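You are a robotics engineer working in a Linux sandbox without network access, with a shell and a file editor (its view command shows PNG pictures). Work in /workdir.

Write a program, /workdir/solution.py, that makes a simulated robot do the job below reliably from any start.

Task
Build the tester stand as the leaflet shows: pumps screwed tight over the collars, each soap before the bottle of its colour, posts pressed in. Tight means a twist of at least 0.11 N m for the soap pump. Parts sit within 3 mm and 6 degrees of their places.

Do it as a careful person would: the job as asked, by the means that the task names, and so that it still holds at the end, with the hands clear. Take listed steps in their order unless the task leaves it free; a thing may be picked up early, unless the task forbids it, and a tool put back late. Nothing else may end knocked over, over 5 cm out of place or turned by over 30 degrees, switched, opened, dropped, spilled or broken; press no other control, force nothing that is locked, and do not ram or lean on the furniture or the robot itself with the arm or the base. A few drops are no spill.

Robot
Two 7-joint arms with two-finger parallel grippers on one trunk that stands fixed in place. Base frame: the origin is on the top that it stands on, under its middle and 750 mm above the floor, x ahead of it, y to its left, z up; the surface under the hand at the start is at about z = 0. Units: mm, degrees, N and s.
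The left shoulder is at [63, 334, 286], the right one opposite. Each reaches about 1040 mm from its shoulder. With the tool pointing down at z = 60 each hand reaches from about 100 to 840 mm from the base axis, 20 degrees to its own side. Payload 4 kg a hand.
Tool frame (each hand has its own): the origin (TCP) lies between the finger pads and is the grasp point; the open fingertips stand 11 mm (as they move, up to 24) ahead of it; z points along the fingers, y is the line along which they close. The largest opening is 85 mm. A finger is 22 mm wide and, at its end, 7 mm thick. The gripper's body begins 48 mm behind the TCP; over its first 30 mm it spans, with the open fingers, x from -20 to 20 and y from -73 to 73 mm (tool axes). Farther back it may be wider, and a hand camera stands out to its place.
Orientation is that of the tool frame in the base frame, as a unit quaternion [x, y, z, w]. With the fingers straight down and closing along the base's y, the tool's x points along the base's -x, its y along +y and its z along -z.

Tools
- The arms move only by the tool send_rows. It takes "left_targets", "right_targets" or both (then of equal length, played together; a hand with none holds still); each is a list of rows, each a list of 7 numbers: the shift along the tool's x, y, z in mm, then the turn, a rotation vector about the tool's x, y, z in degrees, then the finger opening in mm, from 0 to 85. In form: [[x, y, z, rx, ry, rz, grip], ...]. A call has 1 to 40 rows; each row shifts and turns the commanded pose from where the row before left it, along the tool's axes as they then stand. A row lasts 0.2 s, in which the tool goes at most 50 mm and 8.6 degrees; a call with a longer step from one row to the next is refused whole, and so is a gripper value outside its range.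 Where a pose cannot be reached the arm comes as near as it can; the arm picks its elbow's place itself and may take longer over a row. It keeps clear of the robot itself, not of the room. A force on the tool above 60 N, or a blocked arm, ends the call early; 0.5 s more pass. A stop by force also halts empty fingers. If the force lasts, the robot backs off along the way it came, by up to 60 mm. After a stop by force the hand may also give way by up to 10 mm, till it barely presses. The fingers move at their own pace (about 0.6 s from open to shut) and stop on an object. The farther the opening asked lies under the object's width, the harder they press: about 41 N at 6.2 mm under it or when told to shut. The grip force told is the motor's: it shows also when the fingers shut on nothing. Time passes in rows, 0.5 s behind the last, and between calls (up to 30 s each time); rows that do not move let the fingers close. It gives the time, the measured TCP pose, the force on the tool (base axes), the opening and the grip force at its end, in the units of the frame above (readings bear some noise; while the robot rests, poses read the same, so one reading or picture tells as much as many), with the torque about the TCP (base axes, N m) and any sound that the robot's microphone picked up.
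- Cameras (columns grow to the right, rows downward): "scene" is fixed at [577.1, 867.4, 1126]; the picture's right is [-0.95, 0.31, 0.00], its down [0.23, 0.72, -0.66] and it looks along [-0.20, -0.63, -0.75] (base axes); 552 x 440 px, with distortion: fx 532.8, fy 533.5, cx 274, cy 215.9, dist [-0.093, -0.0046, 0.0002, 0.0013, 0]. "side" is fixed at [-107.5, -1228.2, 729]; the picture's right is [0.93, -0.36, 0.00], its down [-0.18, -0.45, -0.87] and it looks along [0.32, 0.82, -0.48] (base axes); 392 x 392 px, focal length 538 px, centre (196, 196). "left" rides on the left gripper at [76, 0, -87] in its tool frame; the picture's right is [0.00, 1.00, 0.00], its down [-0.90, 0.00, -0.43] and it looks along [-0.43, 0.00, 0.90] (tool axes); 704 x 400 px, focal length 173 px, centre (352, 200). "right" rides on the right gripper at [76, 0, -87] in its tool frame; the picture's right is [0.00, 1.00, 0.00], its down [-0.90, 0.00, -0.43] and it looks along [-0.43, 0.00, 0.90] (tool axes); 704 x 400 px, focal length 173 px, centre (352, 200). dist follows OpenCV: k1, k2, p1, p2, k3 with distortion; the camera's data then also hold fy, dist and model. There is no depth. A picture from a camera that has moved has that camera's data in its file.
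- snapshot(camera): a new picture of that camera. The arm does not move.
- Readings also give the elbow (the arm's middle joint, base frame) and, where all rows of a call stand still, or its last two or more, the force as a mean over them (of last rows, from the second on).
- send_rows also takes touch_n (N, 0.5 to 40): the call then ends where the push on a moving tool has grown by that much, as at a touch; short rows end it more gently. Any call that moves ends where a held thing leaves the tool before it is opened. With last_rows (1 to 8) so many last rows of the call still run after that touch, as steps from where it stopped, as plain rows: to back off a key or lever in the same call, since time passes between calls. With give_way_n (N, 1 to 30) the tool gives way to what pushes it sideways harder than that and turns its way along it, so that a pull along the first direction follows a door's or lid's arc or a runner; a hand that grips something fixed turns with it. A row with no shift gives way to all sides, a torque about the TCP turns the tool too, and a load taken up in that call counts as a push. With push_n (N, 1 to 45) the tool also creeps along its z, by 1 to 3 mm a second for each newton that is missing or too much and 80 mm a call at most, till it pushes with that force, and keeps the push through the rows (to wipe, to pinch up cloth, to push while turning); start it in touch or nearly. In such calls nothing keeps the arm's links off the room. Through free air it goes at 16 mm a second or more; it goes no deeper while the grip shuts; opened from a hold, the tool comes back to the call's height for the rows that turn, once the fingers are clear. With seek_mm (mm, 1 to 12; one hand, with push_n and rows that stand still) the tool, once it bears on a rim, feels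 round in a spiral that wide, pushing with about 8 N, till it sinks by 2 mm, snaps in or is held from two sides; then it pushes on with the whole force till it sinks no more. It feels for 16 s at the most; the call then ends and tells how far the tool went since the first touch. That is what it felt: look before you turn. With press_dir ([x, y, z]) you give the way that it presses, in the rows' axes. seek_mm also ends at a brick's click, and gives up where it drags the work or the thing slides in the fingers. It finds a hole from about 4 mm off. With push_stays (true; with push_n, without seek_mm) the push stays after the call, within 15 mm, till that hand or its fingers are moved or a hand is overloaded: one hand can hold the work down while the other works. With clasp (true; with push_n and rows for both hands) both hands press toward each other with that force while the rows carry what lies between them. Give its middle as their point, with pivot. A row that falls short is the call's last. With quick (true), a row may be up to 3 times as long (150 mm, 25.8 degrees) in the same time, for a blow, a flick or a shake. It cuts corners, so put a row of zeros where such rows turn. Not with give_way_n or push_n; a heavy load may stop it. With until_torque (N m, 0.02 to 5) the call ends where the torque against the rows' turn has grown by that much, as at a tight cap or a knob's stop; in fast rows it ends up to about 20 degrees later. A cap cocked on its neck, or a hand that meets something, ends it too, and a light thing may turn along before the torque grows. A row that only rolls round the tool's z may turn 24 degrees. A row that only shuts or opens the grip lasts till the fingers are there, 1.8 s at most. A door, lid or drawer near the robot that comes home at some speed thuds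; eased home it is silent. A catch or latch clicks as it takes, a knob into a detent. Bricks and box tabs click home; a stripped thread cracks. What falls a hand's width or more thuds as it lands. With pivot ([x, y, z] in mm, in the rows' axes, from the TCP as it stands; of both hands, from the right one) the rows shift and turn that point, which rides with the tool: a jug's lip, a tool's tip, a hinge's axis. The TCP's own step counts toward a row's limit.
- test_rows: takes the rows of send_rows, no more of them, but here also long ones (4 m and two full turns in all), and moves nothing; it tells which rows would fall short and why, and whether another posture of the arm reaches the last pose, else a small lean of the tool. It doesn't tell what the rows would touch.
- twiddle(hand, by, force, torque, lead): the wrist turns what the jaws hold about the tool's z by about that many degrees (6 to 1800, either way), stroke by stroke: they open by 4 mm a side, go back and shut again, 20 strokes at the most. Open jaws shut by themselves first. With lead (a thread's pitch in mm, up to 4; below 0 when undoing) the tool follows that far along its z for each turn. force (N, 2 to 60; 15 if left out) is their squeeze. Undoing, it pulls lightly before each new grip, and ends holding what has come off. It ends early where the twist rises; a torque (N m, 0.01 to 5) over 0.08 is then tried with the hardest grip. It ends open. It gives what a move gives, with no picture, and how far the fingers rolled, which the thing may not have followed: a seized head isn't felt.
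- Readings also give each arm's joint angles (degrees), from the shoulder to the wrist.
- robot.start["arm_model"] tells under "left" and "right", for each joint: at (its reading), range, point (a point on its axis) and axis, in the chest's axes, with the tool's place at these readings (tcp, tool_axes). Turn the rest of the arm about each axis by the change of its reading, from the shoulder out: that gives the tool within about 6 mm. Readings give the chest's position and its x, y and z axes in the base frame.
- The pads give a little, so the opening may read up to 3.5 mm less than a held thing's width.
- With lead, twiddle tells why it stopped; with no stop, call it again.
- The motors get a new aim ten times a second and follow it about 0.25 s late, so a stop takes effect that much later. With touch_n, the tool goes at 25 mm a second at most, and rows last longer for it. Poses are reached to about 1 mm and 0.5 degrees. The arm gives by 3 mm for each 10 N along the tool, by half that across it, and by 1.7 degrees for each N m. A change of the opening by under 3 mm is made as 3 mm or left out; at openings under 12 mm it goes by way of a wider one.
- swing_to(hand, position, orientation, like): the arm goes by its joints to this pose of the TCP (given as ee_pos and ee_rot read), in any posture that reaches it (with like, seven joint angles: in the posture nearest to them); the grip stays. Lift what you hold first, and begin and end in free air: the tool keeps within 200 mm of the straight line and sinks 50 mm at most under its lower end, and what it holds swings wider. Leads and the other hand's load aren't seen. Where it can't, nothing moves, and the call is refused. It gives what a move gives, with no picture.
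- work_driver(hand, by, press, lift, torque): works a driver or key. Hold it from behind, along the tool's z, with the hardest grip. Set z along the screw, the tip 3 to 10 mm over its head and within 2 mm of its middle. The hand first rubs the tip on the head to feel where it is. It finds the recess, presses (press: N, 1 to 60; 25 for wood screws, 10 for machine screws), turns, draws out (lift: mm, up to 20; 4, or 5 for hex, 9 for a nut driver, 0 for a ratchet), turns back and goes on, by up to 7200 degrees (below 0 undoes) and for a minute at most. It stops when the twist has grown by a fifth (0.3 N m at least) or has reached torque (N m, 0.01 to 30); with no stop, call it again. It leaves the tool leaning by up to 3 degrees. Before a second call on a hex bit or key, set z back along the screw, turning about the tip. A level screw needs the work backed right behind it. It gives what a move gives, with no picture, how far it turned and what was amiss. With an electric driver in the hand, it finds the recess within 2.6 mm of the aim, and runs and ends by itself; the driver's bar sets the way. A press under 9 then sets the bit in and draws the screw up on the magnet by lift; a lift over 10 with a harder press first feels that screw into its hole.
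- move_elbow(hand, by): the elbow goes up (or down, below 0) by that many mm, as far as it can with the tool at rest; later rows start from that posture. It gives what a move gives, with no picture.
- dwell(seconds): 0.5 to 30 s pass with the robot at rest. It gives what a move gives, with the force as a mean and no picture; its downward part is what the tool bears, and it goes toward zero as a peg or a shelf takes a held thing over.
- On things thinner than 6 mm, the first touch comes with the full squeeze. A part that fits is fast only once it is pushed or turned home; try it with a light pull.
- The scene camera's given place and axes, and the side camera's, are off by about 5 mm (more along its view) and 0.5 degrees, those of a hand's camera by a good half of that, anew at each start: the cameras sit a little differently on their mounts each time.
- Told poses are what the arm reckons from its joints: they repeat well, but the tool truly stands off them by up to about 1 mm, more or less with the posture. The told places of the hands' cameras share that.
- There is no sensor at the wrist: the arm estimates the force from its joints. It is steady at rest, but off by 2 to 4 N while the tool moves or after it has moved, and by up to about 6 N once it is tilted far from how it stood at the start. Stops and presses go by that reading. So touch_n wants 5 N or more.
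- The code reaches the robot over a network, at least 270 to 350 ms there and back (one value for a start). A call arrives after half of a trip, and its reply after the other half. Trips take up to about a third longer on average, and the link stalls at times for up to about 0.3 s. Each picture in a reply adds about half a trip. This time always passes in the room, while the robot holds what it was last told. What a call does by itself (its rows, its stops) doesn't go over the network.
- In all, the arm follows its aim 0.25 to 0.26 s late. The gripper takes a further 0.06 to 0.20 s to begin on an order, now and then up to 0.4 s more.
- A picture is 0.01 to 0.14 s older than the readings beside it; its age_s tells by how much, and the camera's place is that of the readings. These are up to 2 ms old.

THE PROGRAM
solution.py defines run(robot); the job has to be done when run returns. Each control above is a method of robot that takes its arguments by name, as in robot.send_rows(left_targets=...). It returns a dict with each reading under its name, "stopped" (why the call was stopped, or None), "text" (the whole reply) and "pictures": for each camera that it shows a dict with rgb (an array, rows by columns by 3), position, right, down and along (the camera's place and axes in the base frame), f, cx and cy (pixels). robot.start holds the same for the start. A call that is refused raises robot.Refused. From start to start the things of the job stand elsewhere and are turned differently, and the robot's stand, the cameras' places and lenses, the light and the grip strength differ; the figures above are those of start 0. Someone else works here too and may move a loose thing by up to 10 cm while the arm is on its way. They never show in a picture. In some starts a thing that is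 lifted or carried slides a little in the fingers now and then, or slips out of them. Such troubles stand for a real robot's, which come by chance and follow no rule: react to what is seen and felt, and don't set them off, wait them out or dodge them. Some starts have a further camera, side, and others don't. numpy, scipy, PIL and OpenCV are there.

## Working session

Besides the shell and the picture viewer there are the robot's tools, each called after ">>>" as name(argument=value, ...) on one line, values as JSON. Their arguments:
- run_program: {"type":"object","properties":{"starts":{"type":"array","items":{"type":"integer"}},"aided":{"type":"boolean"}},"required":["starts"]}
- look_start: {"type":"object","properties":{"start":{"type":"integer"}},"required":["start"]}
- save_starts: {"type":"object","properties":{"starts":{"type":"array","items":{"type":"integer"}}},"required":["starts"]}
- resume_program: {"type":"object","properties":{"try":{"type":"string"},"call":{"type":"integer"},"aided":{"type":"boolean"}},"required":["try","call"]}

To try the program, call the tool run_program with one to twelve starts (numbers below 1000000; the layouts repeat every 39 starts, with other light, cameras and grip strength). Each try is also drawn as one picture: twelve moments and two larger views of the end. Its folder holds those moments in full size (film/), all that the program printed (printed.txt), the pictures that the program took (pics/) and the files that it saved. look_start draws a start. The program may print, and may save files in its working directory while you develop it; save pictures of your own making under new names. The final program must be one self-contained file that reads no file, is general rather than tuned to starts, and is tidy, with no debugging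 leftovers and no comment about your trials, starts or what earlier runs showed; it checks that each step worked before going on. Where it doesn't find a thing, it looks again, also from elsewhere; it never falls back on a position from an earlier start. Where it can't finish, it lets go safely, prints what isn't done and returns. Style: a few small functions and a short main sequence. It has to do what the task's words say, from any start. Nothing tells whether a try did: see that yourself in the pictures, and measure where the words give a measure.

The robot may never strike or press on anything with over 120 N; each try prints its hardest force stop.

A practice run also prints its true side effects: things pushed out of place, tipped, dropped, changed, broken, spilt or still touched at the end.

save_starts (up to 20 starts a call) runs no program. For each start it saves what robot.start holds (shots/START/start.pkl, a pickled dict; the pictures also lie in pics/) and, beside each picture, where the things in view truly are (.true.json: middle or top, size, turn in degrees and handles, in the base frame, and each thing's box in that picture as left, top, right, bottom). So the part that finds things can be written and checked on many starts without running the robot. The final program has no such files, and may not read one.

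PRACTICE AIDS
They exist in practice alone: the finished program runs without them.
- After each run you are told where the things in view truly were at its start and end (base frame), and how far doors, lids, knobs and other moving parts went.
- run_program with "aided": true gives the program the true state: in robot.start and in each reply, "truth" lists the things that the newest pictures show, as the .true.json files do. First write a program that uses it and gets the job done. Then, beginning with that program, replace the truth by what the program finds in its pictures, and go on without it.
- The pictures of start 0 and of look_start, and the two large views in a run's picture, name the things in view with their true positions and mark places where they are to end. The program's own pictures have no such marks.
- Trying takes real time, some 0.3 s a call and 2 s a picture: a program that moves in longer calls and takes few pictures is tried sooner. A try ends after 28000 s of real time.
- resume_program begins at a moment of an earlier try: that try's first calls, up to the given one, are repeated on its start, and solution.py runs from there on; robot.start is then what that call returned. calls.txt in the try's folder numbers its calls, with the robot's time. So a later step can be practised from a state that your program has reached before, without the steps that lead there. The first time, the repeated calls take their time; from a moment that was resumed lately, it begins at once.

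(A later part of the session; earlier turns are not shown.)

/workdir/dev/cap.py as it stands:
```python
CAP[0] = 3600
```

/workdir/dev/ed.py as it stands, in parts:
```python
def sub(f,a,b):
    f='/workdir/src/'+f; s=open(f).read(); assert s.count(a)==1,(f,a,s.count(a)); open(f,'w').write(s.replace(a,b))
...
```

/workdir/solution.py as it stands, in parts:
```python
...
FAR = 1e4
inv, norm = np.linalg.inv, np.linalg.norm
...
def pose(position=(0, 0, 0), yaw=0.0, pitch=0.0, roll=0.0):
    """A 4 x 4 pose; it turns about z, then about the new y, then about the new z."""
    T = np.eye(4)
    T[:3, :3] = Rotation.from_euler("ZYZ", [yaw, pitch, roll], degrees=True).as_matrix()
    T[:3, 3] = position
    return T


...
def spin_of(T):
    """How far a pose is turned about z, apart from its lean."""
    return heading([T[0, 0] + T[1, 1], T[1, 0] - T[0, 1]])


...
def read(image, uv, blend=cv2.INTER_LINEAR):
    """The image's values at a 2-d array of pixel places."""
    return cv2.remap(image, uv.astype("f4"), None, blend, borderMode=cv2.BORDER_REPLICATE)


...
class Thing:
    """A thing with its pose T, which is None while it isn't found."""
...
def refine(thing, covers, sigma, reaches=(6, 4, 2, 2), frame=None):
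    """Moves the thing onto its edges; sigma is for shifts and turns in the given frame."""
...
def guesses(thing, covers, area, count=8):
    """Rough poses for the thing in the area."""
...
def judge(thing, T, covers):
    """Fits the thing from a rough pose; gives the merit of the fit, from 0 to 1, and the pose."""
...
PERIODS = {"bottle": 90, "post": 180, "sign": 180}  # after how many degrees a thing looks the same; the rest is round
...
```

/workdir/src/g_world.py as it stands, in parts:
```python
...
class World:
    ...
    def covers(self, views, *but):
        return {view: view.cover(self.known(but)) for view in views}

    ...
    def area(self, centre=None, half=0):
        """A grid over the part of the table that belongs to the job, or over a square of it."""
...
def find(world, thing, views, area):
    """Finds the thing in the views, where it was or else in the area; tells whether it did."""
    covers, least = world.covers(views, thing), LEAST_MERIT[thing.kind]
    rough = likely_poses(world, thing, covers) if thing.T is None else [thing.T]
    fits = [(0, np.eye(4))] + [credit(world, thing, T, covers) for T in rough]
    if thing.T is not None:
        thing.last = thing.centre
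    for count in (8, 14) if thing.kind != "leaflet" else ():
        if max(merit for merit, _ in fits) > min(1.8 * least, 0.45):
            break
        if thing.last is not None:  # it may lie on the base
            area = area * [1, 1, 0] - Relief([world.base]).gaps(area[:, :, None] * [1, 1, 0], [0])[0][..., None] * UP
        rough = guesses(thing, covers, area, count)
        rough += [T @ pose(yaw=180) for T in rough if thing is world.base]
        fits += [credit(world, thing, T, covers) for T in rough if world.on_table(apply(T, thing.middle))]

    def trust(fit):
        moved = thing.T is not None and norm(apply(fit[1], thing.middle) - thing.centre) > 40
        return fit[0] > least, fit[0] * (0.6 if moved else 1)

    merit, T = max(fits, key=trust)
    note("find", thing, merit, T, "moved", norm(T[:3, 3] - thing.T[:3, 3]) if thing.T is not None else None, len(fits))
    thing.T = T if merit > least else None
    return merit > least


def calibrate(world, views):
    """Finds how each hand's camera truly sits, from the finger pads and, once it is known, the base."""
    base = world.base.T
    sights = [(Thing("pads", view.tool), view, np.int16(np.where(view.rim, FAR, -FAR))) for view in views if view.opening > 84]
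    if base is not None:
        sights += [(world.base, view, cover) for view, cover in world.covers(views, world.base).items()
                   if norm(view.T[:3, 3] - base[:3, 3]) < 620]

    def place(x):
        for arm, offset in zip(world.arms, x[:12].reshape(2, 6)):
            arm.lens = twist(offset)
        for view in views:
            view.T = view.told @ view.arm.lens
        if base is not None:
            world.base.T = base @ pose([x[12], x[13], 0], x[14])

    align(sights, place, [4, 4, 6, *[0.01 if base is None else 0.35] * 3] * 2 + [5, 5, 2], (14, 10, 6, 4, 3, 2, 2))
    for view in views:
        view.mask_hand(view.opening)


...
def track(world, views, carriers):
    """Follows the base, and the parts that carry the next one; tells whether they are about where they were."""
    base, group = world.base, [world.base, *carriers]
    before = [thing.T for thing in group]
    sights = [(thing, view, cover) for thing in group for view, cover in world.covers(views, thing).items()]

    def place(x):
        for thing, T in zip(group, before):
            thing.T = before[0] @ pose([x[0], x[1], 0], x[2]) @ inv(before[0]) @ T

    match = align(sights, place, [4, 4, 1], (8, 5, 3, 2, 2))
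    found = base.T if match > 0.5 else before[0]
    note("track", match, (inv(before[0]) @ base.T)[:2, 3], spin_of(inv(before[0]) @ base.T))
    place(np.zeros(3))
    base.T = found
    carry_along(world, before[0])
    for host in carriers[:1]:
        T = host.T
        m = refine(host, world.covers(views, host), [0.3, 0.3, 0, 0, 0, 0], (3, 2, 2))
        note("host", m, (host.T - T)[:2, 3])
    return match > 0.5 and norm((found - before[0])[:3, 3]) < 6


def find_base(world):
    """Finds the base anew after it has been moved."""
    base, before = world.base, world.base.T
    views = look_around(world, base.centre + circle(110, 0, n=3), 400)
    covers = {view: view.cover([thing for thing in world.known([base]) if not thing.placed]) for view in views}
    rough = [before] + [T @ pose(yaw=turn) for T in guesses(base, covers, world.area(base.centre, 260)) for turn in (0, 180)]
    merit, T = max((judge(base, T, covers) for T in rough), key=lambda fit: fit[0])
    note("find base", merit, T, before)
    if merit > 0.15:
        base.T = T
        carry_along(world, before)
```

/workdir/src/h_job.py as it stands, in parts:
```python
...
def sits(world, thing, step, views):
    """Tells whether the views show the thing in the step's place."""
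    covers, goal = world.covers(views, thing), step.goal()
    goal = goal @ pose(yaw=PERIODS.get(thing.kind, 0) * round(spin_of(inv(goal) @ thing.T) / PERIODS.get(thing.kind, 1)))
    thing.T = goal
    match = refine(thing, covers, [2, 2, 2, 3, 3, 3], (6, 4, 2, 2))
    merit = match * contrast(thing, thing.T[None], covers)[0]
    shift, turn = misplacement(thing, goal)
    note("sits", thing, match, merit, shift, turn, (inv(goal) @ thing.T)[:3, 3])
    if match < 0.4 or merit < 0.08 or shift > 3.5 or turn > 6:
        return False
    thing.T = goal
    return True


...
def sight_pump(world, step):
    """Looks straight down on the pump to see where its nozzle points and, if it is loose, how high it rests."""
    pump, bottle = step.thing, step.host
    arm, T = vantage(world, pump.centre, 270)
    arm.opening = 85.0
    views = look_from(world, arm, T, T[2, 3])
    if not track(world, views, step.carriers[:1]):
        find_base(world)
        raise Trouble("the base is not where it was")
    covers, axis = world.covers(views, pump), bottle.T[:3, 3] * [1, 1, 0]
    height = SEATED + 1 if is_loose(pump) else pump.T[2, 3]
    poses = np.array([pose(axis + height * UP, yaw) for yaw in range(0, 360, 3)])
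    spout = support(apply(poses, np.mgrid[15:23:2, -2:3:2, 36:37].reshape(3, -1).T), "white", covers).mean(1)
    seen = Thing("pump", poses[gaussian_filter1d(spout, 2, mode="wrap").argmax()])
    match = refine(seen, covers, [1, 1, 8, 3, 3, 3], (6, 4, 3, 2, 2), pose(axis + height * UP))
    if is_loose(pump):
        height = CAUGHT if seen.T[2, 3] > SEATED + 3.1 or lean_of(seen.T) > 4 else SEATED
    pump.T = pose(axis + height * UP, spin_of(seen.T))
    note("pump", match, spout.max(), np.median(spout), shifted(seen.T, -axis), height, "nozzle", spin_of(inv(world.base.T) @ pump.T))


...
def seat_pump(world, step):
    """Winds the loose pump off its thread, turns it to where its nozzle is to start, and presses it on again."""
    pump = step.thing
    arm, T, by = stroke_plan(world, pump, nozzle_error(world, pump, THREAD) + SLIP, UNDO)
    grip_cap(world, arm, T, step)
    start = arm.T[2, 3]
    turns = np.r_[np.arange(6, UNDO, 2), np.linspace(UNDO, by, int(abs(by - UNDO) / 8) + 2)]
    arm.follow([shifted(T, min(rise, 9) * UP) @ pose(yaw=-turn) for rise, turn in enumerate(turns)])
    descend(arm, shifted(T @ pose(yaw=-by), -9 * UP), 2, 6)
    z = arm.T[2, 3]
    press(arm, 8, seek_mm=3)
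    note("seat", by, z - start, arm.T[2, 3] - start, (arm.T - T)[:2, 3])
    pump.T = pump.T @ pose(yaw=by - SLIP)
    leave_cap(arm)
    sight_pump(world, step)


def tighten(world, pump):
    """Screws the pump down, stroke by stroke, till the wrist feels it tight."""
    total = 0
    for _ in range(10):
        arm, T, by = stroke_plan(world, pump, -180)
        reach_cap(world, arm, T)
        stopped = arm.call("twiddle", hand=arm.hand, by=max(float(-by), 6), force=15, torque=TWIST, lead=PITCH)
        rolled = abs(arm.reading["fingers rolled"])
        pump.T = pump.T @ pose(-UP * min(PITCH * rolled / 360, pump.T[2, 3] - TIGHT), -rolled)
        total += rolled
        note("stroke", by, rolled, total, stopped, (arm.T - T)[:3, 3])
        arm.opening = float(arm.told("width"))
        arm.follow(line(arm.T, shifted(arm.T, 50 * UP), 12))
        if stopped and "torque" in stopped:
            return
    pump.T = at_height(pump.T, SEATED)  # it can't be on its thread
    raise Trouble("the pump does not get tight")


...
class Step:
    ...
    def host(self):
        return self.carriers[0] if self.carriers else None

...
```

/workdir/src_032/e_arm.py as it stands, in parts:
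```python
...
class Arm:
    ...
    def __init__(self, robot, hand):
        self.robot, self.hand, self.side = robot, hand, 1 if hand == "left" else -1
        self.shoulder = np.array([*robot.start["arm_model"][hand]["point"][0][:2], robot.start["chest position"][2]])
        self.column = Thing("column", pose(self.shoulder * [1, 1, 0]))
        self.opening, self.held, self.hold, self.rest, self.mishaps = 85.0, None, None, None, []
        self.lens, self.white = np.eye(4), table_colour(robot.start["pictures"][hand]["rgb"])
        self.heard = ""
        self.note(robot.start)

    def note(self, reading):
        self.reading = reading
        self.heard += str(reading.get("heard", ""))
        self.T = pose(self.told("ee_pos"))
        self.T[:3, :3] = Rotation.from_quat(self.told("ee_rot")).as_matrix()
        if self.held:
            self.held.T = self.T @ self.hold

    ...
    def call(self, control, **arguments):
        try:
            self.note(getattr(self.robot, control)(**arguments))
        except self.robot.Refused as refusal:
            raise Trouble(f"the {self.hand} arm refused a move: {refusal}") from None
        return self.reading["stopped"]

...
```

```bash
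cd /workdir && cat src/f_plan.py; awk 'length>120 {print FILENAME": "FNR": "length}' src/*.py; ls runs | tail -30; free -m
```

```text
# ---------------------------------------------------------------- keeping clear

class Relief:
    """On a grid over the table, the tops of the things that stand there and the undersides of those that overhang."""
    CELL, GRAIN, CORNER, SIZE = 1.5, 3, np.array([-450, -1150]), np.array([950, 1500])

    def __init__(self, things):
        self.tall = [thing for thing in things if thing.centre[2] > 120 and thing.radius > 150]
        self.maps = {0: np.full((*self.SIZE, 2), [0, -FAR * self.GRAIN], "i2")}
        for thing in things:
            for solid in thing.solids:
                self.add(thing.T, solid)

    def cells(self, points):
        return np.clip(((points[..., :2] - self.CORNER) / self.CELL + 0.5).astype(int), 0, self.SIZE - 1)

    def add(self, T, solid):
        cells = self.cells(apply(T, solid.corners))
        window = tuple(slice(low, high + 1) for low, high in zip(cells.min(0), cells.max(0)))
        places = np.dstack(np.mgrid[window]) * self.CELL + self.CORNER - T[:2, 3]
        normals = solid.planes[:, :3] @ T[:3, :3].T + 1e-7
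        z = T[2, 3] - (places @ normals[:, :2].T + solid.planes[:, 3]) / normals[:, 2]
        top, bottom = z[..., normals[:, 2] > 0].min(-1), z[..., normals[:, 2] < 0].max(-1)
        layers = np.where(np.dstack([bottom < 220, bottom >= 220]), np.dstack([top, -bottom]), -FAR)
        layers = np.where((top > bottom)[..., None], np.clip(layers, -FAR, FAR), -FAR)
        self.maps[0][window] = np.maximum(self.maps[0][window], np.rint(layers * self.GRAIN))

    def gaps(self, points, margins, headroom=0):
        """For each margin, how far each set of points stays above all that is within this margin beside them."""
        cells, z, gaps = self.cells(points) @ [self.SIZE[1], 1], points[..., 2], []
        for margin in margins:
            if margin not in self.maps:
                disc = cv2.getStructuringElement(cv2.MORPH_ELLIPSE, (2 * round(margin / self.CELL) + 1,) * 2)
                self.maps[margin] = cv2.dilate(self.maps[0], disc)
            layers = self.maps[margin].reshape(-1, 2).take(cells, axis=0) / np.float32(self.GRAIN)
            gaps.append(np.where(z + headroom > -layers[..., 1], -FAR, z - layers[..., 0]).min(-1, initial=FAR))
        return np.array(gaps)

    def elbow_room(self, arm, poses):
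        """For a stack of tool poses, how far the arm's links stay from the tall things."""
        _, elbow, wrist = arm.posture(poses)
        links = np.vstack([np.linspace(elbow, wrist, 6), np.linspace(arm.shoulder, elbow, 4)[1:3]])
        return np.min([thing.distance(links).min(0) for thing in self.tall if thing is not arm.column], axis=0) - 50


def strain(arm, relief, poses, skin):
    """How awkward each tool pose is; infinite where it is out of reach or the hand would meet something."""
    flat = poses.reshape(-1, 4, 4)
    ease = np.minimum(arm.ease(flat), arm.ease(shifted(flat, 70 * UP)))
    lean = 180 - lean_of(flat)
    cost = 2 * ramp(ease, 25, 0) ** 2 + (lean / 45) ** 2 + (arm.posture(flat)[0][:, 6] / 300) ** 2
    cost += 3 * ramp(-arm.side * flat[:, 1, 3], 200, 500) * ramp(flat[:, 0, 3], 450, 200)  # by the other arm's foot
    cost[(ease < 0) | (lean > 92)] = np.inf
    for T in arm.mishaps:
        cost += 1.5 * (norm((flat - T)[:, :2, 3], axis=1) < 40) * (norm((flat - T)[:, :3, :3], axis=(1, 2)) < 0.6)
    within = np.flatnonzero(cost < np.inf)
    for part in np.array_split(within, len(within) // 100 + 1) if len(within) else []:
        near = relief.gaps(apply(flat[part], skin), (1.5, 4.5, 9), 130) < 0.5
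        room = relief.elbow_room(arm, flat[part])
        cost[part] += np.where(near[0] | (room < 0), np.inf, 1.5 * near[1] + 0.5 * near[2] + ramp(room, 40, 0))
    return cost.reshape(poses.shape[:-2])


def route(arm, relief, start, goal, skin, floor, least_ease=-4):
    """Poses from above the start to above the goal, as low as is safe; None where there is no way."""
    a, b = arm.polar(start), arm.polar(goal)
    skin = skin[relief.gaps(apply(start, skin)[:, None], [1.5])[0] > -280]  # what is by a tall thing has to leave it
    for radius in (None, 420, 230):
        stops = [a] + [np.array([p[0], radius, p[2], 0, 0, p[5]]) for p in (a, b) if radius] + [b]
        path = np.vstack([arm.arc(p, q) for p, q in zip(stops, stops[1:])])
        steps = np.abs(np.subtract.outer(*[np.arange(len(path))] * 2))
        for gap in relief.gaps(apply(path, skin), (15, 4.5, 1.5)):
            need = np.maximum(path[:, 2, 3] + np.maximum(25 - gap, 0), floor)
            raised = path.copy()
            raised[:, 2, 3] = (need - 5 * np.maximum(steps - 4, 0)).max(1)
            cramped = (arm.ease(raised) < least_ease) | (relief.elbow_room(arm, raised) < -5)
            cramped[1:] |= np.abs(np.diff(arm.posture(raised)[0], axis=0)).max(1) > 20
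            cramped |= relief.gaps(apply(raised, skin), [1.5])[0] < 0
            if not cramped[min(np.argmin(cramped), 8):].any():  # a cramped start may be left
                return [raised[0], *raised[:-1:4], raised[-1]]
    return None


# ---------------------------------------------------------------- choosing grasps

# The height of the pinch, how far the tips reach past it, the width there, its price, the turn round the thing's
# axis, and the turn round the tool's own.
Grip = namedtuple("Grip", "height depth width price yaw spin", defaults=(0, 0, 0))
GRIPS = {
    "bottle": [Grip(56, 8, 40), Grip(84, 8, 21.6, 2.5), Grip(15, 4, 40, 5)]
    + [Grip(84, 3, 21.6, 5, yaw) for yaw in (-30, -18, 18, 30)],
    "collar": [Grip(5, 3.5, 38), Grip(7, 3.5, 38, 0.7), Grip(8.5, 3.5, 38, 2)],
    "pump": [Grip(11, 6.5, 28.7), Grip(11, 3.5, 28.7, 1.5), Grip(-13, 5, 11.2, 2), Grip(-35, 4, 4.6, 3),
             Grip(-48, 4, 4.6, 3.3), Grip(-58, 4, 4.6, 3.5), Grip(-66, 4, 4.6, 4),
             Grip(8, -7.5, 17, 3, spin=90), Grip(8, -7.5, 17, 3, spin=-90)],
    "dish": [Grip(10, 5, 55), Grip(14, 4.5, 55, 0.1), Grip(16.5, 4.5, 55, 1)],
    "soap": [Grip(10, 5.5, 39), Grip(18.5, 4.5, 39, 0.1), Grip(20.5, 4.5, 39, 1.5)],
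    "holder": [Grip(45, 9, 40)],
    "post": [Grip(125, 10, 16), Grip(120, 2, 16, 3), Grip(120, -1.5, 22, 3, yaw=90)],
    "sign": [Grip(52, 10, 3)],
}
PERIODS = {"bottle": 90, "post": 180, "sign": 180}  # after how many degrees a thing looks the same; the rest is round
TILTS = np.unique(np.outer([-1, 1], [0, 5, 10, 20, 30, 37, 45, 55, 70, 80, 90, 97, 105, 120]))
ROLLS = (0, -12, 12, -24, 24, -36, 36, -48, 48, -60, 60)
Plan = namedtuple("Plan", "cost arm pick put goal width")
NO_PLAN = Plan(np.inf, *[None] * 5)


def grasps(kind, grip):
    """The tool's poses on a thing, one for each tilt; flat things are held with the pads' lower corner."""
    slides = np.clip(TILTS / 5, -5, 5) * (kind in ("collar", "dish", "soap"))
    return np.array([tool(grip.height * UP, grip.yaw, tilt)
                     @ pose([-slide, 0, grip.depth - fingertip(grip.width)], grip.spin)
                     for tilt, slide in zip(TILTS, slides)])


def turned(kind, T, rolls=(0,)):
    """The poses that are as good as T; of a lying thing, those with its y axis level or, if it is round, so rolled."""
    period = PERIODS.get(kind, 15)
    if lean_of(T) < 25:
        turns = np.arange(0, 360, period)
    elif kind in PERIODS:
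        turns = period * round(heading(T[2]) / period) + np.array([0, 180])
    else:
        turns = heading(T[2]) + np.add.outer([0, 180], rolls).ravel()
    return T @ twist(turns[:, None] * [0, 0, 0, 0, 0, 1])


def openings(kind, width):
    """How far the fingers open to take a thing and to let it go."""
    return width + 10, 54 if kind == "pump" and width > 20 else width + 7


def holds(arm, relief, thing, poses, letting_go, wanted=True):
    """For each of the thing's poses and each grasp that is wanted: the cost of the tool's best turn, and its pose."""
    grips, actual = GRIPS[thing.kind], poses[0] is thing.T
    turns = [turned(thing.kind, T, ROLLS if actual else (0,)) for T in poses]
    turns = np.array([np.resize(stack, (max(map(len, turns)), 4, 4)) for stack in turns])
    costs = np.full((len(poses), len(grips), len(TILTS)), np.inf)
    tools = np.zeros(costs.shape + (4, 4))
    own = Relief([thing]) if actual else None
    wanted = np.broadcast_to(wanted, (1, costs[0].size)).reshape(costs[0].shape)
    for i, grip in enumerate(grips):
        tilts = wanted[i] & (TILTS == 90 if grip.spin else True)
        if not tilts.any():
            continue
        opening = openings(thing.kind, grip.width)[letting_go]
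        options = turns[:, None] @ grasps(thing.kind, grip)[tilts, None]
        if grip.width < 6:  # for a thin tube the fingertips go as far down as the table lets them
            tips = np.vstack([solid.corners for solid in gripper(opening)[:2]])
            lowest = options[..., 2, 3] + (options[..., 2, :3] @ tips.T).min(-1)
            options = shifted(options, np.clip(1 - lowest, 0, 6)[..., None] * UP)
        cost = strain(arm, relief, options, hand_skin(opening, grip.width)) + grip.price / 2
        if actual:
            within = cost < np.inf
            gaps = own.gaps(apply(options[within], hand_skin(opening, opening)), [0])[0]
            cost[within] += np.where(gaps < 0, np.inf, 0)
            cost += 0.1 * norm(options[..., :3, :3] - arm.T[:3, :3], axis=(-2, -1)) + 2 * np.abs(options[..., 2, 1])
        if letting_go and thing.kind == "pump" and lean_of(poses[0]) < 25:  # the camera is to see tube and bottle
            cost += (1.5 * (TILTS < 0) + (TILTS > 60))[tilts, None]
        costs[:, i, tilts] = cost.min(-1)
        tools[:, i, tilts] = np.take_along_axis(options, cost.argmin(-1)[..., None, None, None], 2)[:, :, 0]
    return costs.reshape(len(poses), -1), tools.reshape(len(poses), -1, 4, 4)


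def best_plan(world, thing, goals, onward=0.0, ignored=()):
    """The easiest way to carry the thing to one of the goals; onward is what each of them costs later."""
    best = NO_PLAN
    for arm in sorted(world.arms, key=lambda arm: arm is not world.active):
        relief = world.relief(arm, [thing, *ignored])
        pick_cost, picks = holds(arm, relief, thing, [thing.T], False)
        wanted = pick_cost < min(best.cost, pick_cost.min() + 2 if len(goals) > 1 else np.inf)
        put_cost, puts = holds(arm, relief, thing, goals, True, wanted)
        cost = pick_cost + put_cost + np.reshape(onward, (-1, 1)) + 0.4 * (arm is not world.active)
        for grasp in np.argsort(cost.min(0))[:8]:
            pick, width = picks[0, grasp], GRIPS[thing.kind][grasp // len(TILTS)].width
            skin = hand_skin(width + 10, width)
            if cost[:, grasp].min() < best.cost and route(arm, relief, arm.T, pick, skin, 0):
                for goal in np.argsort(cost[:, grasp])[:3]:
                    if cost[goal, grasp] < best.cost and route(arm, relief, pick, puts[goal, grasp], skin, 0):
                        best = Plan(cost[goal, grasp], arm, pick, puts[goal, grasp], goals[goal], width)
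    return best


def free_poses(world, thing):
    """Poses in which the thing can be left on free spots of the table."""
    if thing.kind == "sign":
        return likely_poses(world, thing, {})
    spots = apply(world.table, np.mgrid[-700:-200:35.0, 90:1120:35.0, 0:1.0].reshape(3, -1).T)
    spots = spots[spots[:, 0] > 80]  # both arms get to what is ahead of the mast
    room = np.min([other.distance(spots + z * UP) for other in world.known([thing]) for z in (8, 60)], axis=0)
    rests = RESTS.get(thing.kind, []) + FALLEN.get(thing.kind, [])
    lying = [rest for rest in rests if rest[1] == 90 and (thing.kind == "pump" or lean_of(thing.T) > 25)]
    room -= thing.radius if lying else 28
    liking = np.minimum(room, 70) - norm(spots - world.base.centre, axis=1) / 20
    chosen = []
    for i in np.argsort(-liking):
        if room[i] > 15 and len(chosen) < 10 and all(norm(spots[i] - spot) > 100 for spot in chosen):
            chosen.append(spots[i])
    poses = [pose(spot + height * UP, yaw, pitch, roll) @ pose(-thing.middle * UP)
             for height, pitch, roll, *_ in lying for spot in chosen for yaw in range(0, 360, 45)]
    if thing.kind == "pump":
        return poses
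    return poses + [pose(spot, yaw) for spot in chosen for yaw in range(0, PERIODS.get(thing.kind, 1), 30)]


def relay_plan(world, thing, goal, ignored=()):
    """The easiest way to set the thing down where it can be taken better."""
    poses, onward = free_poses(world, thing), []
    if not poses or thing.kind == "sign":
        return NO_PLAN
    for arm in world.arms:
        relief = world.relief(arm, [thing])
        put_cost = holds(arm, relief, thing, [goal], True)[0]
        wanted = put_cost < put_cost.min() + 1.2
        onward.append((holds(arm, relief, thing, poses, False, wanted)[0] + put_cost).min(1))
    return best_plan(world, thing, poses, np.minimum(np.min(onward, axis=0), 15) + 2, ignored)
src/g_world.py: 104: 127
src/g_world.py: 275: 125
src/h_job.py: 218: 121
src/h_job.py: 291: 133
src/h_job.py: 534: 133
031_start30
031_start31
031_start32
031_start9
032_start0
032_start1
032_start10
032_start12
032_start33
032_start34
032_start35
032_start36
032_start37
032_start38
032_start4
032_start5
033_start0
034_start0
035_start13
035_start14
035_start16
035_start17
035_start18
035_start20
035_start22
035_start37
035_start4
035_start6
035_start7
035_start8
               total        used        free      shared  buff/cache   available
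Mem:            3984         328        3404          13         490        3656
Swap:              0           0           0
```

```bash
cd /workdir && for r in 028_start10 031_start31 031_start26; do echo "== $r"; ls runs/$r | head -12 | tr '\n' ' '; echo; grep -n "slipped" runs/$r/log.txt | cut -c1-200; n=$(grep -n "sign slipped" runs/$r/log.txt | head -1 | cut -d: -f1); sed -n "$((n-5)),$((n+14))p" runs/$r/log.txt | cut -c1-220; tail -3 runs/$r/printed.txt | cut -c1-300; done
```

```text
== 028_start10
calls.txt film film.png log.txt pics printed.txt solution.py trace.pkl world.pkl 
109:#70 t214 c36 TROUBLE yellow bottle at [-106, 19] the yellow bottle slipped out of the fingers  
949:#608 t1708 c188 TROUBLE sign at [0, 79] the sign slipped out of the fingers  
#604 t1698 c188 plan sign [481.8 -221.7 5.0 yaw -87.7 lean 0.0] ERR [ 0.8 -0.7  0. ] tilt 0 0.11 left [481.8 -220.4 71.1 yaw -87.7 lean 5.0] [504.8 80.7 202.1 yaw -89.1 lean 5.0] 3
  605 t1701 l send_  [481.5 -220.6 120.1 yaw -88.1 lean 4.9] w13.2 F[-1.9 -0.9  0.7] q3 -6 q7 36 
  606 t1704 l send_ {'touch_n': 8} [481.6 -220.5 70.3 yaw -87.6 lean 4.9] w13.2 F[-1.3 -2.4  0.3] q3 -6 q7 35 
  607 t1705 l send_  [481.5 -220.7 70.9 yaw -87.6 lean 5.0] w2.9 F[-1.8 -2.3  0.7] q3 -6 q7 35 
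  608 t1708 l send_ {'touch_n': 9} [481.8 -220.5 109.9 yaw -87.6 lean 5.0] w0.0 F[-1.8  0.   1. ] q3 -4 q7 36 stopped in row 11 (left hand): the held thing left the tool; the commanded pose is now the measured one
#608 t1708 c188 TROUBLE sign at [0, 79] the sign slipped out of the fingers  
  609 t1709 l send_  [481.8 -220.5 110.0 yaw -87.6 lean 5.0] w7.9 F[-1.9  0.   0.9] q3 -4 q7 36 
  610 t1711 l send_  [481.9 -220.6 170.2 yaw -87.6 lean 5.0] w7.9 F[-1.2 -1.2  0.5] q3 -4 q7 35 
  611 t1716 l send_  [428.4 -47.2 232.7 yaw -45.5 lean 0.0] w85.1 F[-0.7 -1.3  0.5] q3 4 q7 2 
  612 l look
  613 t1719 l send_  [325.8 -154.7 233.1 yaw -61.4 lean 0.2] w85.1 F[-0.6 -1.4  0.4] q3 -2 q7 -0 
  614 l look
  615 t1729 l send_  [163.9 715.9 337.9 yaw 75.0 lean 0.3] w85.1 F[-0.5 -1.   0.6] q3 49 q7 12 
  616 t1733 r send_  [405.2 -339.5 241.2 yaw -1.7 lean 0.3] w85.1 F[-0.4 -2.5  1.8] q3 3 q7 1 
  617 r look
  618 t1737 r send_  [527.2 -236.3 234.6 yaw 11.5 lean 0.2] w85.1 F[ 2.1 -1.7  1.2] q3 -2 q7 -1 
  619 r look
  620 t1740 r send_  [407.8 -240.3 233.5 yaw 14.5 lean 0.5] w85.1 F[ 1.1 -0.8  0.5] q3 -4 q7 -1 
  621 r look
#621 t1740 c191 find sign 0.30  [481.8 -225.9 5.0 yaw -87.1 lean 0.0] moved None 2
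sign at [0, 79]: the sign slipped out of the fingers
not done: [yellow bottle at [-106, 19], collar at [-106, 19], pump at [-106, 19]]
{'t': 1805.9, 'n': 650, 'pics': 183} 197
== 031_start31
calls.txt film film.png log.txt pics printed.txt solution.py trace.pkl world.pkl 
859:#525 t1674 c182 TROUBLE sign at [0, 79] the sign slipped out of the fingers  
#521 t1663 c182 plan sign [465.7 -320.0 5.0 yaw -90.1 lean 0.0] ERR [ 0.7 -0.   0. ] tilt 0 0.11 right [465.7 -320.0 71.2 yaw 89.9 lean 0.0] [432.5 0.7 202.2 yaw 90.0 lean 0.0] 3
  522 t1666 r send_  [464.6 -321.5 121.1 yaw 90.0 lean 0.4] w12.7 F[-0.3 -0.6  0.9] q3 -44 q7 59 
  523 t1669 r send_ {'touch_n': 8} [465.5 -319.8 71.4 yaw 89.5 lean 0.3] w12.7 F[-0.7  0.3 -0.7] q3 -38 q7 53 
  524 t1670 r send_  [466.0 -319.8 71.8 yaw 89.6 lean 0.3] w2.9 F[-0.3  0.3  0.1] q3 -39 q7 54 
  525 t1674 r send_ {'touch_n': 9} [465.7 -320.3 113.5 yaw 89.5 lean 0.3] w0.0 F[-0.6  0.3 -0.6] q3 -43 q7 58 stopped in row 12 (right hand): the held thing left the tool; the commanded pose is now the measured one
#525 t1674 c182 TROUBLE sign at [0, 79] the sign slipped out of the fingers  
  526 t1675 r send_  [465.8 -320.4 113.6 yaw 89.5 lean 0.3] w8.1 F[-0.6  0.3 -0.8] q3 -43 q7 58 
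  527 t1677 r send_  [465.4 -320.1 173.7 yaw 89.5 lean 0.3] w8.1 F[-2.   0.2  1.2] q3 -47 q7 63 
  528 t1684 r send_  [393.5 -420.9 232.3 yaw -15.4 lean 0.1] w85.3 F[-0.8 -0.2  0.7] q3 -24 q7 -6 
  529 r look
  530 t1687 r send_  [509.6 -320.8 232.5 yaw 1.3 lean 0.3] w85.3 F[-1.9  0.1  0.6] q3 -30 q7 -12 
  531 r look
  532 t1690 r send_  [390.6 -322.4 233.1 yaw 1.1 lean 0.4] w85.3 F[-0.9 -0.3  1.2] q3 -32 q7 -7 
  533 r look
  534 t1694 r send_  [316.9 -250.0 232.5 yaw -68.0 lean 0.2] w85.3 F[-0.7 -0.5 -0.5] q3 -30 q7 -85 
  535 r look
  536 t1699 r send_  [393.8 -224.0 233.1 yaw 17.7 lean 0.3] w85.3 F[-1.1 -0.6 -0.3] q3 -42 q7 -12 
  537 r look
#537 t1699 c186 find sign 0.34  [465.9 -320.2 5.0 yaw -90.3 lean 0.0] moved None 2
#537 t1699 c186 find sign 0.34  [465.9 -320.2 5.0 yaw -90.3 lean 0.0] moved 0.02 2
sign at [0, 79]: the sign slipped out of the fingers
not done: []
{'t': 1784.3, 'n': 575, 'pics': 144} 194
== 031_start26
calls.txt film film.png log.txt pics printed.txt solution.py trace.pkl world.pkl 
427:#258 t861 c112 TROUBLE pump at [-34, 19] the pump slipped out of the fingers  
1010:#630 t2063 c248 TROUBLE sign at [0, 79] the sign slipped out of the fingers  
  626 t2053 l send_  [438.5 -203.5 121.3 yaw -99.0 lean 0.2] w12.8 F[-2.1 -1.3  0.7] q3 8 q7 48 
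  627 t2056 l send_ {'touch_n': 8} [437.9 -204.3 70.3 yaw -99.0 lean 0.2] w12.8 F[-1.1 -0.4  0.9] q3 7 q7 48 
  628 t2057 l send_  [437.9 -204.3 71.4 yaw -99.0 lean 0.4] w2.8 F[-1.3  0.   2.8] q3 7 q7 48 
  629 t2061 l send_ {'touch_n': 9} [438.5 -204.3 115.0 yaw -99.0 lean 0.3] w2.8 F[-2.2 -0.7  0.5] q3 7 q7 47 
  630 t2063 l send_  [437.5 -204.8 220.2 yaw -98.9 lean 0.3] w0.0 F[-1.  -0.1  1.7] q3 6 q7 46 stopped in row 6 (left hand): the held thing left the tool; the commanded pose is now the measured one
#630 t2063 c248 TROUBLE sign at [0, 79] the sign slipped out of the fingers  
  631 t2064 l send_  [437.5 -204.8 220.0 yaw -98.9 lean 0.3] w8.0 F[-0.9 -0.7  0.6] q3 6 q7 46 
  632 t2066 l send_  [438.1 -204.4 259.3 yaw -98.9 lean 0.3] w8.0 F[-0.8 -0.6  0.8] q3 6 q7 46 
  633 t2071 l send_  [386.1 -28.5 237.2 yaw -47.6 lean 0.3] w84.8 F[-0.7 -1.1  0.8] q3 18 q7 8 
  634 l look
  635 t2074 l send_  [393.5 -143.2 233.8 yaw -54.9 lean 0.5] w84.8 F[-1.6  0.4  0.9] q3 14 q7 6 
  636 l look
  637 t2077 l send_  [284.4 -136.1 233.1 yaw -64.1 lean 0.5] w84.8 F[-1.3 -0.1  1.5] q3 12 q7 5 
  638 l look
  639 t2086 l send_  [166.0 716.0 340.8 yaw 74.6 lean 0.2] w84.8 F[-1.6  0.1  0.4] q3 63 q7 18 
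  640 t2091 r send_  [360.2 -324.3 239.5 yaw 1.1 lean 0.1] w85.2 F[0.2 0.5 1.3] q3 9 q7 1 
  641 r look
  642 t2095 r send_  [484.2 -224.0 234.7 yaw 13.7 lean 0.3] w85.2 F[1.1 0.7 0.4] q3 4 q7 1 
  643 r look
#643 t2095 c252 find sign 0.24  [437.8 -204.6 5.0 yaw -99.1 lean 0.0] moved None 2
sign at [0, 79]: the sign slipped out of the fingers
not done: []
{'t': 2161.8, 'n': 674, 'pics': 167} 258
```

```bash
cd /workdir && grep -h "slipped" runs/03[1-5]_*/printed.txt runs/028_*/printed.txt | sed 's/.*: the //' | sort | uniq -c; grep -c "slipped" runs/03[1-5]_*/printed.txt runs/028_*/printed.txt | grep -v ":0"; cat dev/fake.py | head -60
```

```text
      3 collar slipped out of the fingers
      3 dish slipped out of the fingers
      3 pump slipped out of the fingers
      3 sign slipped out of the fingers
      1 teal soap slipped out of the fingers
      2 yellow bottle slipped out of the fingers
      3 yellow soap slipped out of the fingers
runs/031_start11/printed.txt:1
runs/031_start21/printed.txt:1
runs/031_start24/printed.txt:2
runs/031_start26/printed.txt:2
runs/031_start30/printed.txt:1
runs/031_start31/printed.txt:1
runs/032_start10/printed.txt:1
runs/032_start36/printed.txt:1
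runs/032_start38/printed.txt:1
runs/035_start13/printed.txt:1
runs/035_start4/printed.txt:1
runs/028_start10/printed.txt:2
runs/028_start23/printed.txt:2
runs/028_start29/printed.txt:1
# kinematic dry run of the job on a surveyed world: no pictures, no contact
exec(open('/workdir/dev/lib.py').read())
class Refused(Exception): pass
class Fake(Stub):
    Refused=Refused
    def __init__(s,n):
        super().__init__(n); s.T={}; s.w={h:85. for h in HANDS}; s.t=0; s.turned=0; s.calls=0
    def reply(s,**k):
        r=dict(stopped=None,time_s=s.t); s.calls+=1
        for a in s.world.arms:
            h=a.hand; T=s.T[h]; r[h+'_ee_pos']=T[:3,3]; r[h+'_ee_rot']=Rotation.from_matrix(T[:3,:3]).as_quat(); r[h+'_width']=s.w[h]; r[h+'_wrist_force']=[0,0,50]; r[h+'_elbow']=a.posture(T)[1]
        r.update(k); return r
    def send_rows(s,left_targets=None,right_targets=None,touch_n=None,**k):
        h='left' if left_targets else 'right'; arm=s.world.arms[HANDS.index(h)]
        for row in left_targets or right_targets:
            assert norm(row[:3])<=50 and norm(row[3:6])<=8.6 and 0<=row[6]<=85,row
            s.T[h]=s.T[h]@twist(row[:6]); s.t+=max(.2,norm(row[:3])/25 if touch_n else 0)
            if arm.ease(s.T[h])<-5: print('   out of reach',arm.posture(s.T[h])[0])
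        s.w[h]=row[6] or s.grip; s.t+=.9
        return s.reply()
    def move_elbow(s,**k): return s.reply()
    def twiddle(s,hand,by,**k):
        by=min(by,727-s.turned); s.turned+=by; s.T[hand]=s.T[hand]@pose(yaw=by); s.w[hand]=44.; s.t+=6; done=s.turned>=727
        if done: s.turned=0
        return s.reply(**{'fingers rolled':by,'stopped':'the twist at the wrist rose to the torque asked for' if done else None})
V=namedtuple('V','arm tool')
Arm.look=lambda a:V(a,a.T)
World.covers=lambda *a:{}
def find(world,thing,views,area): return thing.T is not None
def judge(thing,T,covers): return 1,T
def track(*a): return True
def check_hold(*a): pass
def search(*a): pass
def sits(world,thing,step,views): thing.T=step.goal(); return True
def sight_pump(world,step):
    robot.grip=28.7; arm,T=vantage(world,step.thing.centre,270); look_from(world,arm,T,T[2,3])
_hover=hover
def hover(*a):
    plan=_hover(*a); robot.grip=plan.width; return plan
VERB=os.environ.get('V')
def note(*a):
    if a[0] in('TROUBLE','STEP') and (VERB or a[0]=='TROUBLE' or min(a[3])>3) or VERB and a[0] in VERB.split(','): print('  .',*map(brief,a))
_route=route
def route(arm,relief,start,goal,skin,floor,*e):
    r=_route(arm,relief,start,goal,skin,floor,*e)
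    if r is None:
        print('   no route',arm.hand,brief(start),brief(goal),arm.posture(start)[0],arm.posture(goal)[0])
        pickle.dump((arm.hand,[(t.kind,t.T,t.colour,t.placed) for t in robot.world.things],start,goal,skin,floor),open('/workdir/dev/noroute.pkl','wb'))
        if os.environ.get('STOP'): sys.exit()
    return r
def dry(run):
    global robot
    robot=Fake(int(run.split('start')[1])); w=world_of(run,robot=robot); robot.world=w; w.active=w.arms[0]
    for a in w.arms: robot.T[a.hand]=a.T=a.rest
    steps=leaflet_steps(w.base); t=time.process_time(); build(w,steps)
    print(run,'not done',[s for s in steps if not s.done],'cpu',round(time.process_time()-t),'robot',round(robot.t),'calls',robot.calls,flush=True)
if __name__=='__main__':
    for run in sys.argv[1:]: dry(run)
```

```bash
cd /workdir && cp -r src src_035b && cat > /tmp/e1.py <<'EOF'
exec(open('/workdir/dev/ed.py').read())
sub('g_world.py','''    sights = [(Thing("pads", view.tool), view, np.int16(np.where(view.rim, FAR, -FAR))) for view in views if view.opening > 84]
''','''    sights = [(Thing("pads", view.tool), view, np.int16(np.where(view.rim, FAR, -FAR)))
              for view in views if view.opening > 84]
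''')
sub('g_world.py','''    rough = [before] + [T @ pose(yaw=turn) for T in guesses(base, covers, world.area(base.centre, 260)) for turn in (0, 180)]
    merit, T = max((judge(base, T, covers) for T in rough), key=lambda fit: fit[0])
''','''    rough = [T @ pose(yaw=turn) for T in guesses(base, covers, world.area(base.centre, 260)) for turn in (0, 180)]
    merit, T = max((judge(base, T, covers) for T in [before, *rough]), key=lambda fit: fit[0])
''')
sub('g_world.py','''        T = host.T
        m = refine(host, world.covers(views, host), [0.3, 0.3, 0, 0, 0, 0], (3, 2, 2))
        note("host", m, (host.T - T)[:2, 3])
''','''        T = host.T  #D
        refine(host, world.covers(views, host), [0.3, 0.3, 0, 0, 0, 0], (3, 2, 2))
        note("host", (host.T - T)[:2, 3])
''')
sub('h_job.py','''    thing.T = T
    note("hold"''','''    thing.T = T  #D
    note("hold"''')
sub('h_job.py','''    covers, goal = world.covers(views, thing), step.goal()
    goal = goal @ pose(yaw=PERIODS.get(thing.kind, 0) * round(spin_of(inv(goal) @ thing.T) / PERIODS.get(thing.kind, 1)))
''','''    covers, goal = world.covers(views, thing), step.goal()
    if thing.kind in PERIODS:
        goal = goal @ pose(yaw=PERIODS[thing.kind] * round(spin_of(inv(goal) @ thing.T) / PERIODS[thing.kind]))
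''')
sub('h_job.py','''    match = refine(seen, covers, [1, 1, 8''','''    refine(seen, covers, [1, 1, 8''')
sub('h_job.py','''note("pump", match, spout.max()''','''note("pump", spout.max()''')
sub('h_job.py','''    start = arm.T[2, 3]
''','''    start = arm.T[2, 3]  #D
''')
sub('h_job.py','''    z = arm.T[2, 3]
''','''    z = arm.T[2, 3]  #D
''')
sub('h_job.py','''    total = 0
''','''    total = 0  #D
''')
sub('h_job.py','''        total += rolled
''','''        total += rolled  #D
''')
sub('e_arm.py','self.note(robot.start)','self.update(robot.start)')
sub('e_arm.py','def note(self, reading)','def update(self, reading)')
sub('e_arm.py','self.note(getattr','self.update(getattr')
EOF
python3 /tmp/e1.py && cat > final.sh <<'EOF'
#!/bin/bash
# the tidy build: src without the debugging lines
cd /workdir; cat src/*.py | grep -vE '^\s*note\(|#D$' > solution.py; python3 -m py_compile solution.py && wc -l solution.py
grep -nE 'note|#D|traceback|open\(|pickle' solution.py; awk 'length>120 {print "long: "FNR}' solution.py
EOF
chmod +x final.sh && ./final.sh; grep -rn "\.note(" dev/*.py | head; python3 -c "import pyflakes" ; cat > dev/lint.py <<'EOF'
import ast, sys, builtins
src=open('/workdir/solution.py').read(); tree=ast.parse(src)
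names=[n for n in ast.walk(tree) if isinstance(n,ast.Name)]
loads={n.id for n in names if isinstance(n.ctx,ast.Load)}|{n.attr for n in ast.walk(tree) if isinstance(n,ast.Attribute) and isinstance(n.ctx,ast.Load)}
defs=set(dir(builtins))|{n.id for n in names if isinstance(n.ctx,ast.Store)}|{n.name for n in ast.walk(tree) if isinstance(n,(ast.FunctionDef,ast.ClassDef,ast.ExceptHandler))}|{n.arg for n in ast.walk(tree) if isinstance(n,ast.arg)}|{a.asname or a.name for n in ast.walk(tree) if isinstance(n,(ast.Import,ast.ImportFrom)) for a in n.names}
print('undefined',{n.id for n in names if n.id not in defs})
for f in ast.walk(tree):
    if isinstance(f,ast.FunctionDef):
        if f.name not in loads and not f.name.startswith('__'): print('unused def',f.name)
        st={n.id for n in ast.walk(f) if isinstance(n,ast.Name) and isinstance(n.ctx,ast.Store)}|{a.arg for a in f.args.args}
        ld={n.id for n in ast.walk(f) if isinstance(n,ast.Name) and isinstance(n.ctx,ast.Load)}
        u=st-ld-{'_','self'}
        if u: print('unused in',f.name,u)
        if f.end_lineno-f.lineno>28: print('long',f.name,f.end_lineno-f.lineno)
for n in tree.body:
    if isinstance(n,ast.Assign):
        for t in ast.walk(n.targets[0]):
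            if isinstance(t,ast.Name) and t.id not in loads: print('unused const',t.id)
import symtable
def walk(t):
    for s in t.get_symbols():
        if s.is_global() and s.is_referenced() and s.get_name() not in top and s.get_name() not in dir(builtins): print('unbound global',s.get_name(),'in',t.get_name())
    for c in t.get_children(): walk(c)
T=symtable.symtable(src,'s','exec'); top={s.get_name() for s in T.get_symbols() if s.is_assigned() or s.is_imported() or s.is_namespace()}
walk(T)
EOF
python3 dev/lint.py
```

```text
1755 solution.py
dev/_res.py:9:        a.lens,a.white,a.heard,a.width=d['lens'],d['white'],'',d['width']; a.note(robot.start); w.arms.append(a)
dev/res.py:15:        a.lens,a.white,a.heard,a.width=d['lens'],d['white'],'',d['width']; a.note(robot.start); w.arms.append(a)
undefined set()
long align 29
long holds 29
unused def runTraceback (most recent call last):
  File "<string>", line 1, in <module>
    import pyflakes
ModuleNotFoundError: No module named 'pyflakes'
```

```bash
cd /workdir && sed -i 's/a\.note(robot.start)/a.update(robot.start)/' dev/res.py dev/_res.py && echo "CAP[0] = 4200" > dev/cap.py && ./build.sh dev/dbg.py dev/cap.py && head -20 dev/lib.py && time python3 dev/fake.py 032_start0 2>&1 | tail
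```

```text
1856 solution.py
import sys,pickle,time,os; sys.path.insert(0,'/workdir/dev')
from common import *
for f in sorted(glob.glob('/workdir/src/*.py')): exec(compile(open(f).read(),f,'exec'))
np.set_printoptions(precision=1,suppress=True,linewidth=170)
exec(open('/workdir/dev/dbg.py').read().split('def brief')[1].split('CLOCK')[0].join(['def brief','']))
def note(*a): print('  .',*map(brief,a))
class Stub:
    def __init__(s,start): s.start=pickle.load(open(f'/workdir/shots/{start%39}/start.pkl','rb'))
def trace(run):
    out=[]
    with open(f'/workdir/runs/{run}/trace.pkl','rb') as f:
        while True:
            try: out.append(dict(pickle.load(f),k=len(out)))
            except EOFError: return out
def world_of(run,st=None,robot=None):
    st=st or pickle.load(open(f'/workdir/runs/{run}/world.pkl','rb'))
    w=World(robot or Stub(int(run.split('start')[1]))); w.table=st['table']
    kinds={x[0] for x in st['things']}; ths=[t for t in w.things if t.kind in kinds]
    for t,(k,T,c,p) in zip(ths,st['things']): t.T,t.placed=T,p
    for a,d in zip(w.arms,st['arms']):
  . STEP pump at [-106, 19] [506.7 319.7 17.2 yaw -132.0 lean 78.0] [inf 5.3 3.4] inf None
  . STEP pump at [-34, 19] [218.3 255.6 16.1 yaw -127.1 lean 90.6] [inf 5.8] 6.30 None
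   no route right [263.9 199.8 102.0 yaw 52.9 lean 20.6] [152.3 284.3 32.0 yaw 52.9 lean 20.6] [ 72.7  36.7   0.  100.7  17.   24.1 -34.2] [ 87.1  49.7   0.   89.   26.4  26.5 -56.4]
   no route right [263.9 199.8 102.0 yaw 52.9 lean 20.6] [152.3 284.3 32.0 yaw 52.9 lean 20.6] [ 72.7  36.7   0.  100.7  17.   24.1 -34.2] [ 87.1  49.7   0.   89.   26.4  26.5 -56.4]
   no route right [263.9 199.8 102.0 yaw 52.9 lean 20.6] [152.3 284.3 32.0 yaw 52.9 lean 20.6] [ 72.7  36.7   0.  100.7  17.   24.1 -34.2] [ 87.1  49.7   0.   89.   26.4  26.5 -56.4]
  . STEP pump at [38, 19] [511.8 207.5 14.4 yaw -126.7 lean 90.2] [inf] 7.74 None
  . STEP pump at [38, 19] [155.5 65.0 14.4 yaw 0.0 lean 90.0] [3.7] inf None
032_start0 not done [] cpu 130 robot 1165 calls 363
real	2m19.294s
user	2m6.933s
sys	0m4.817s
```

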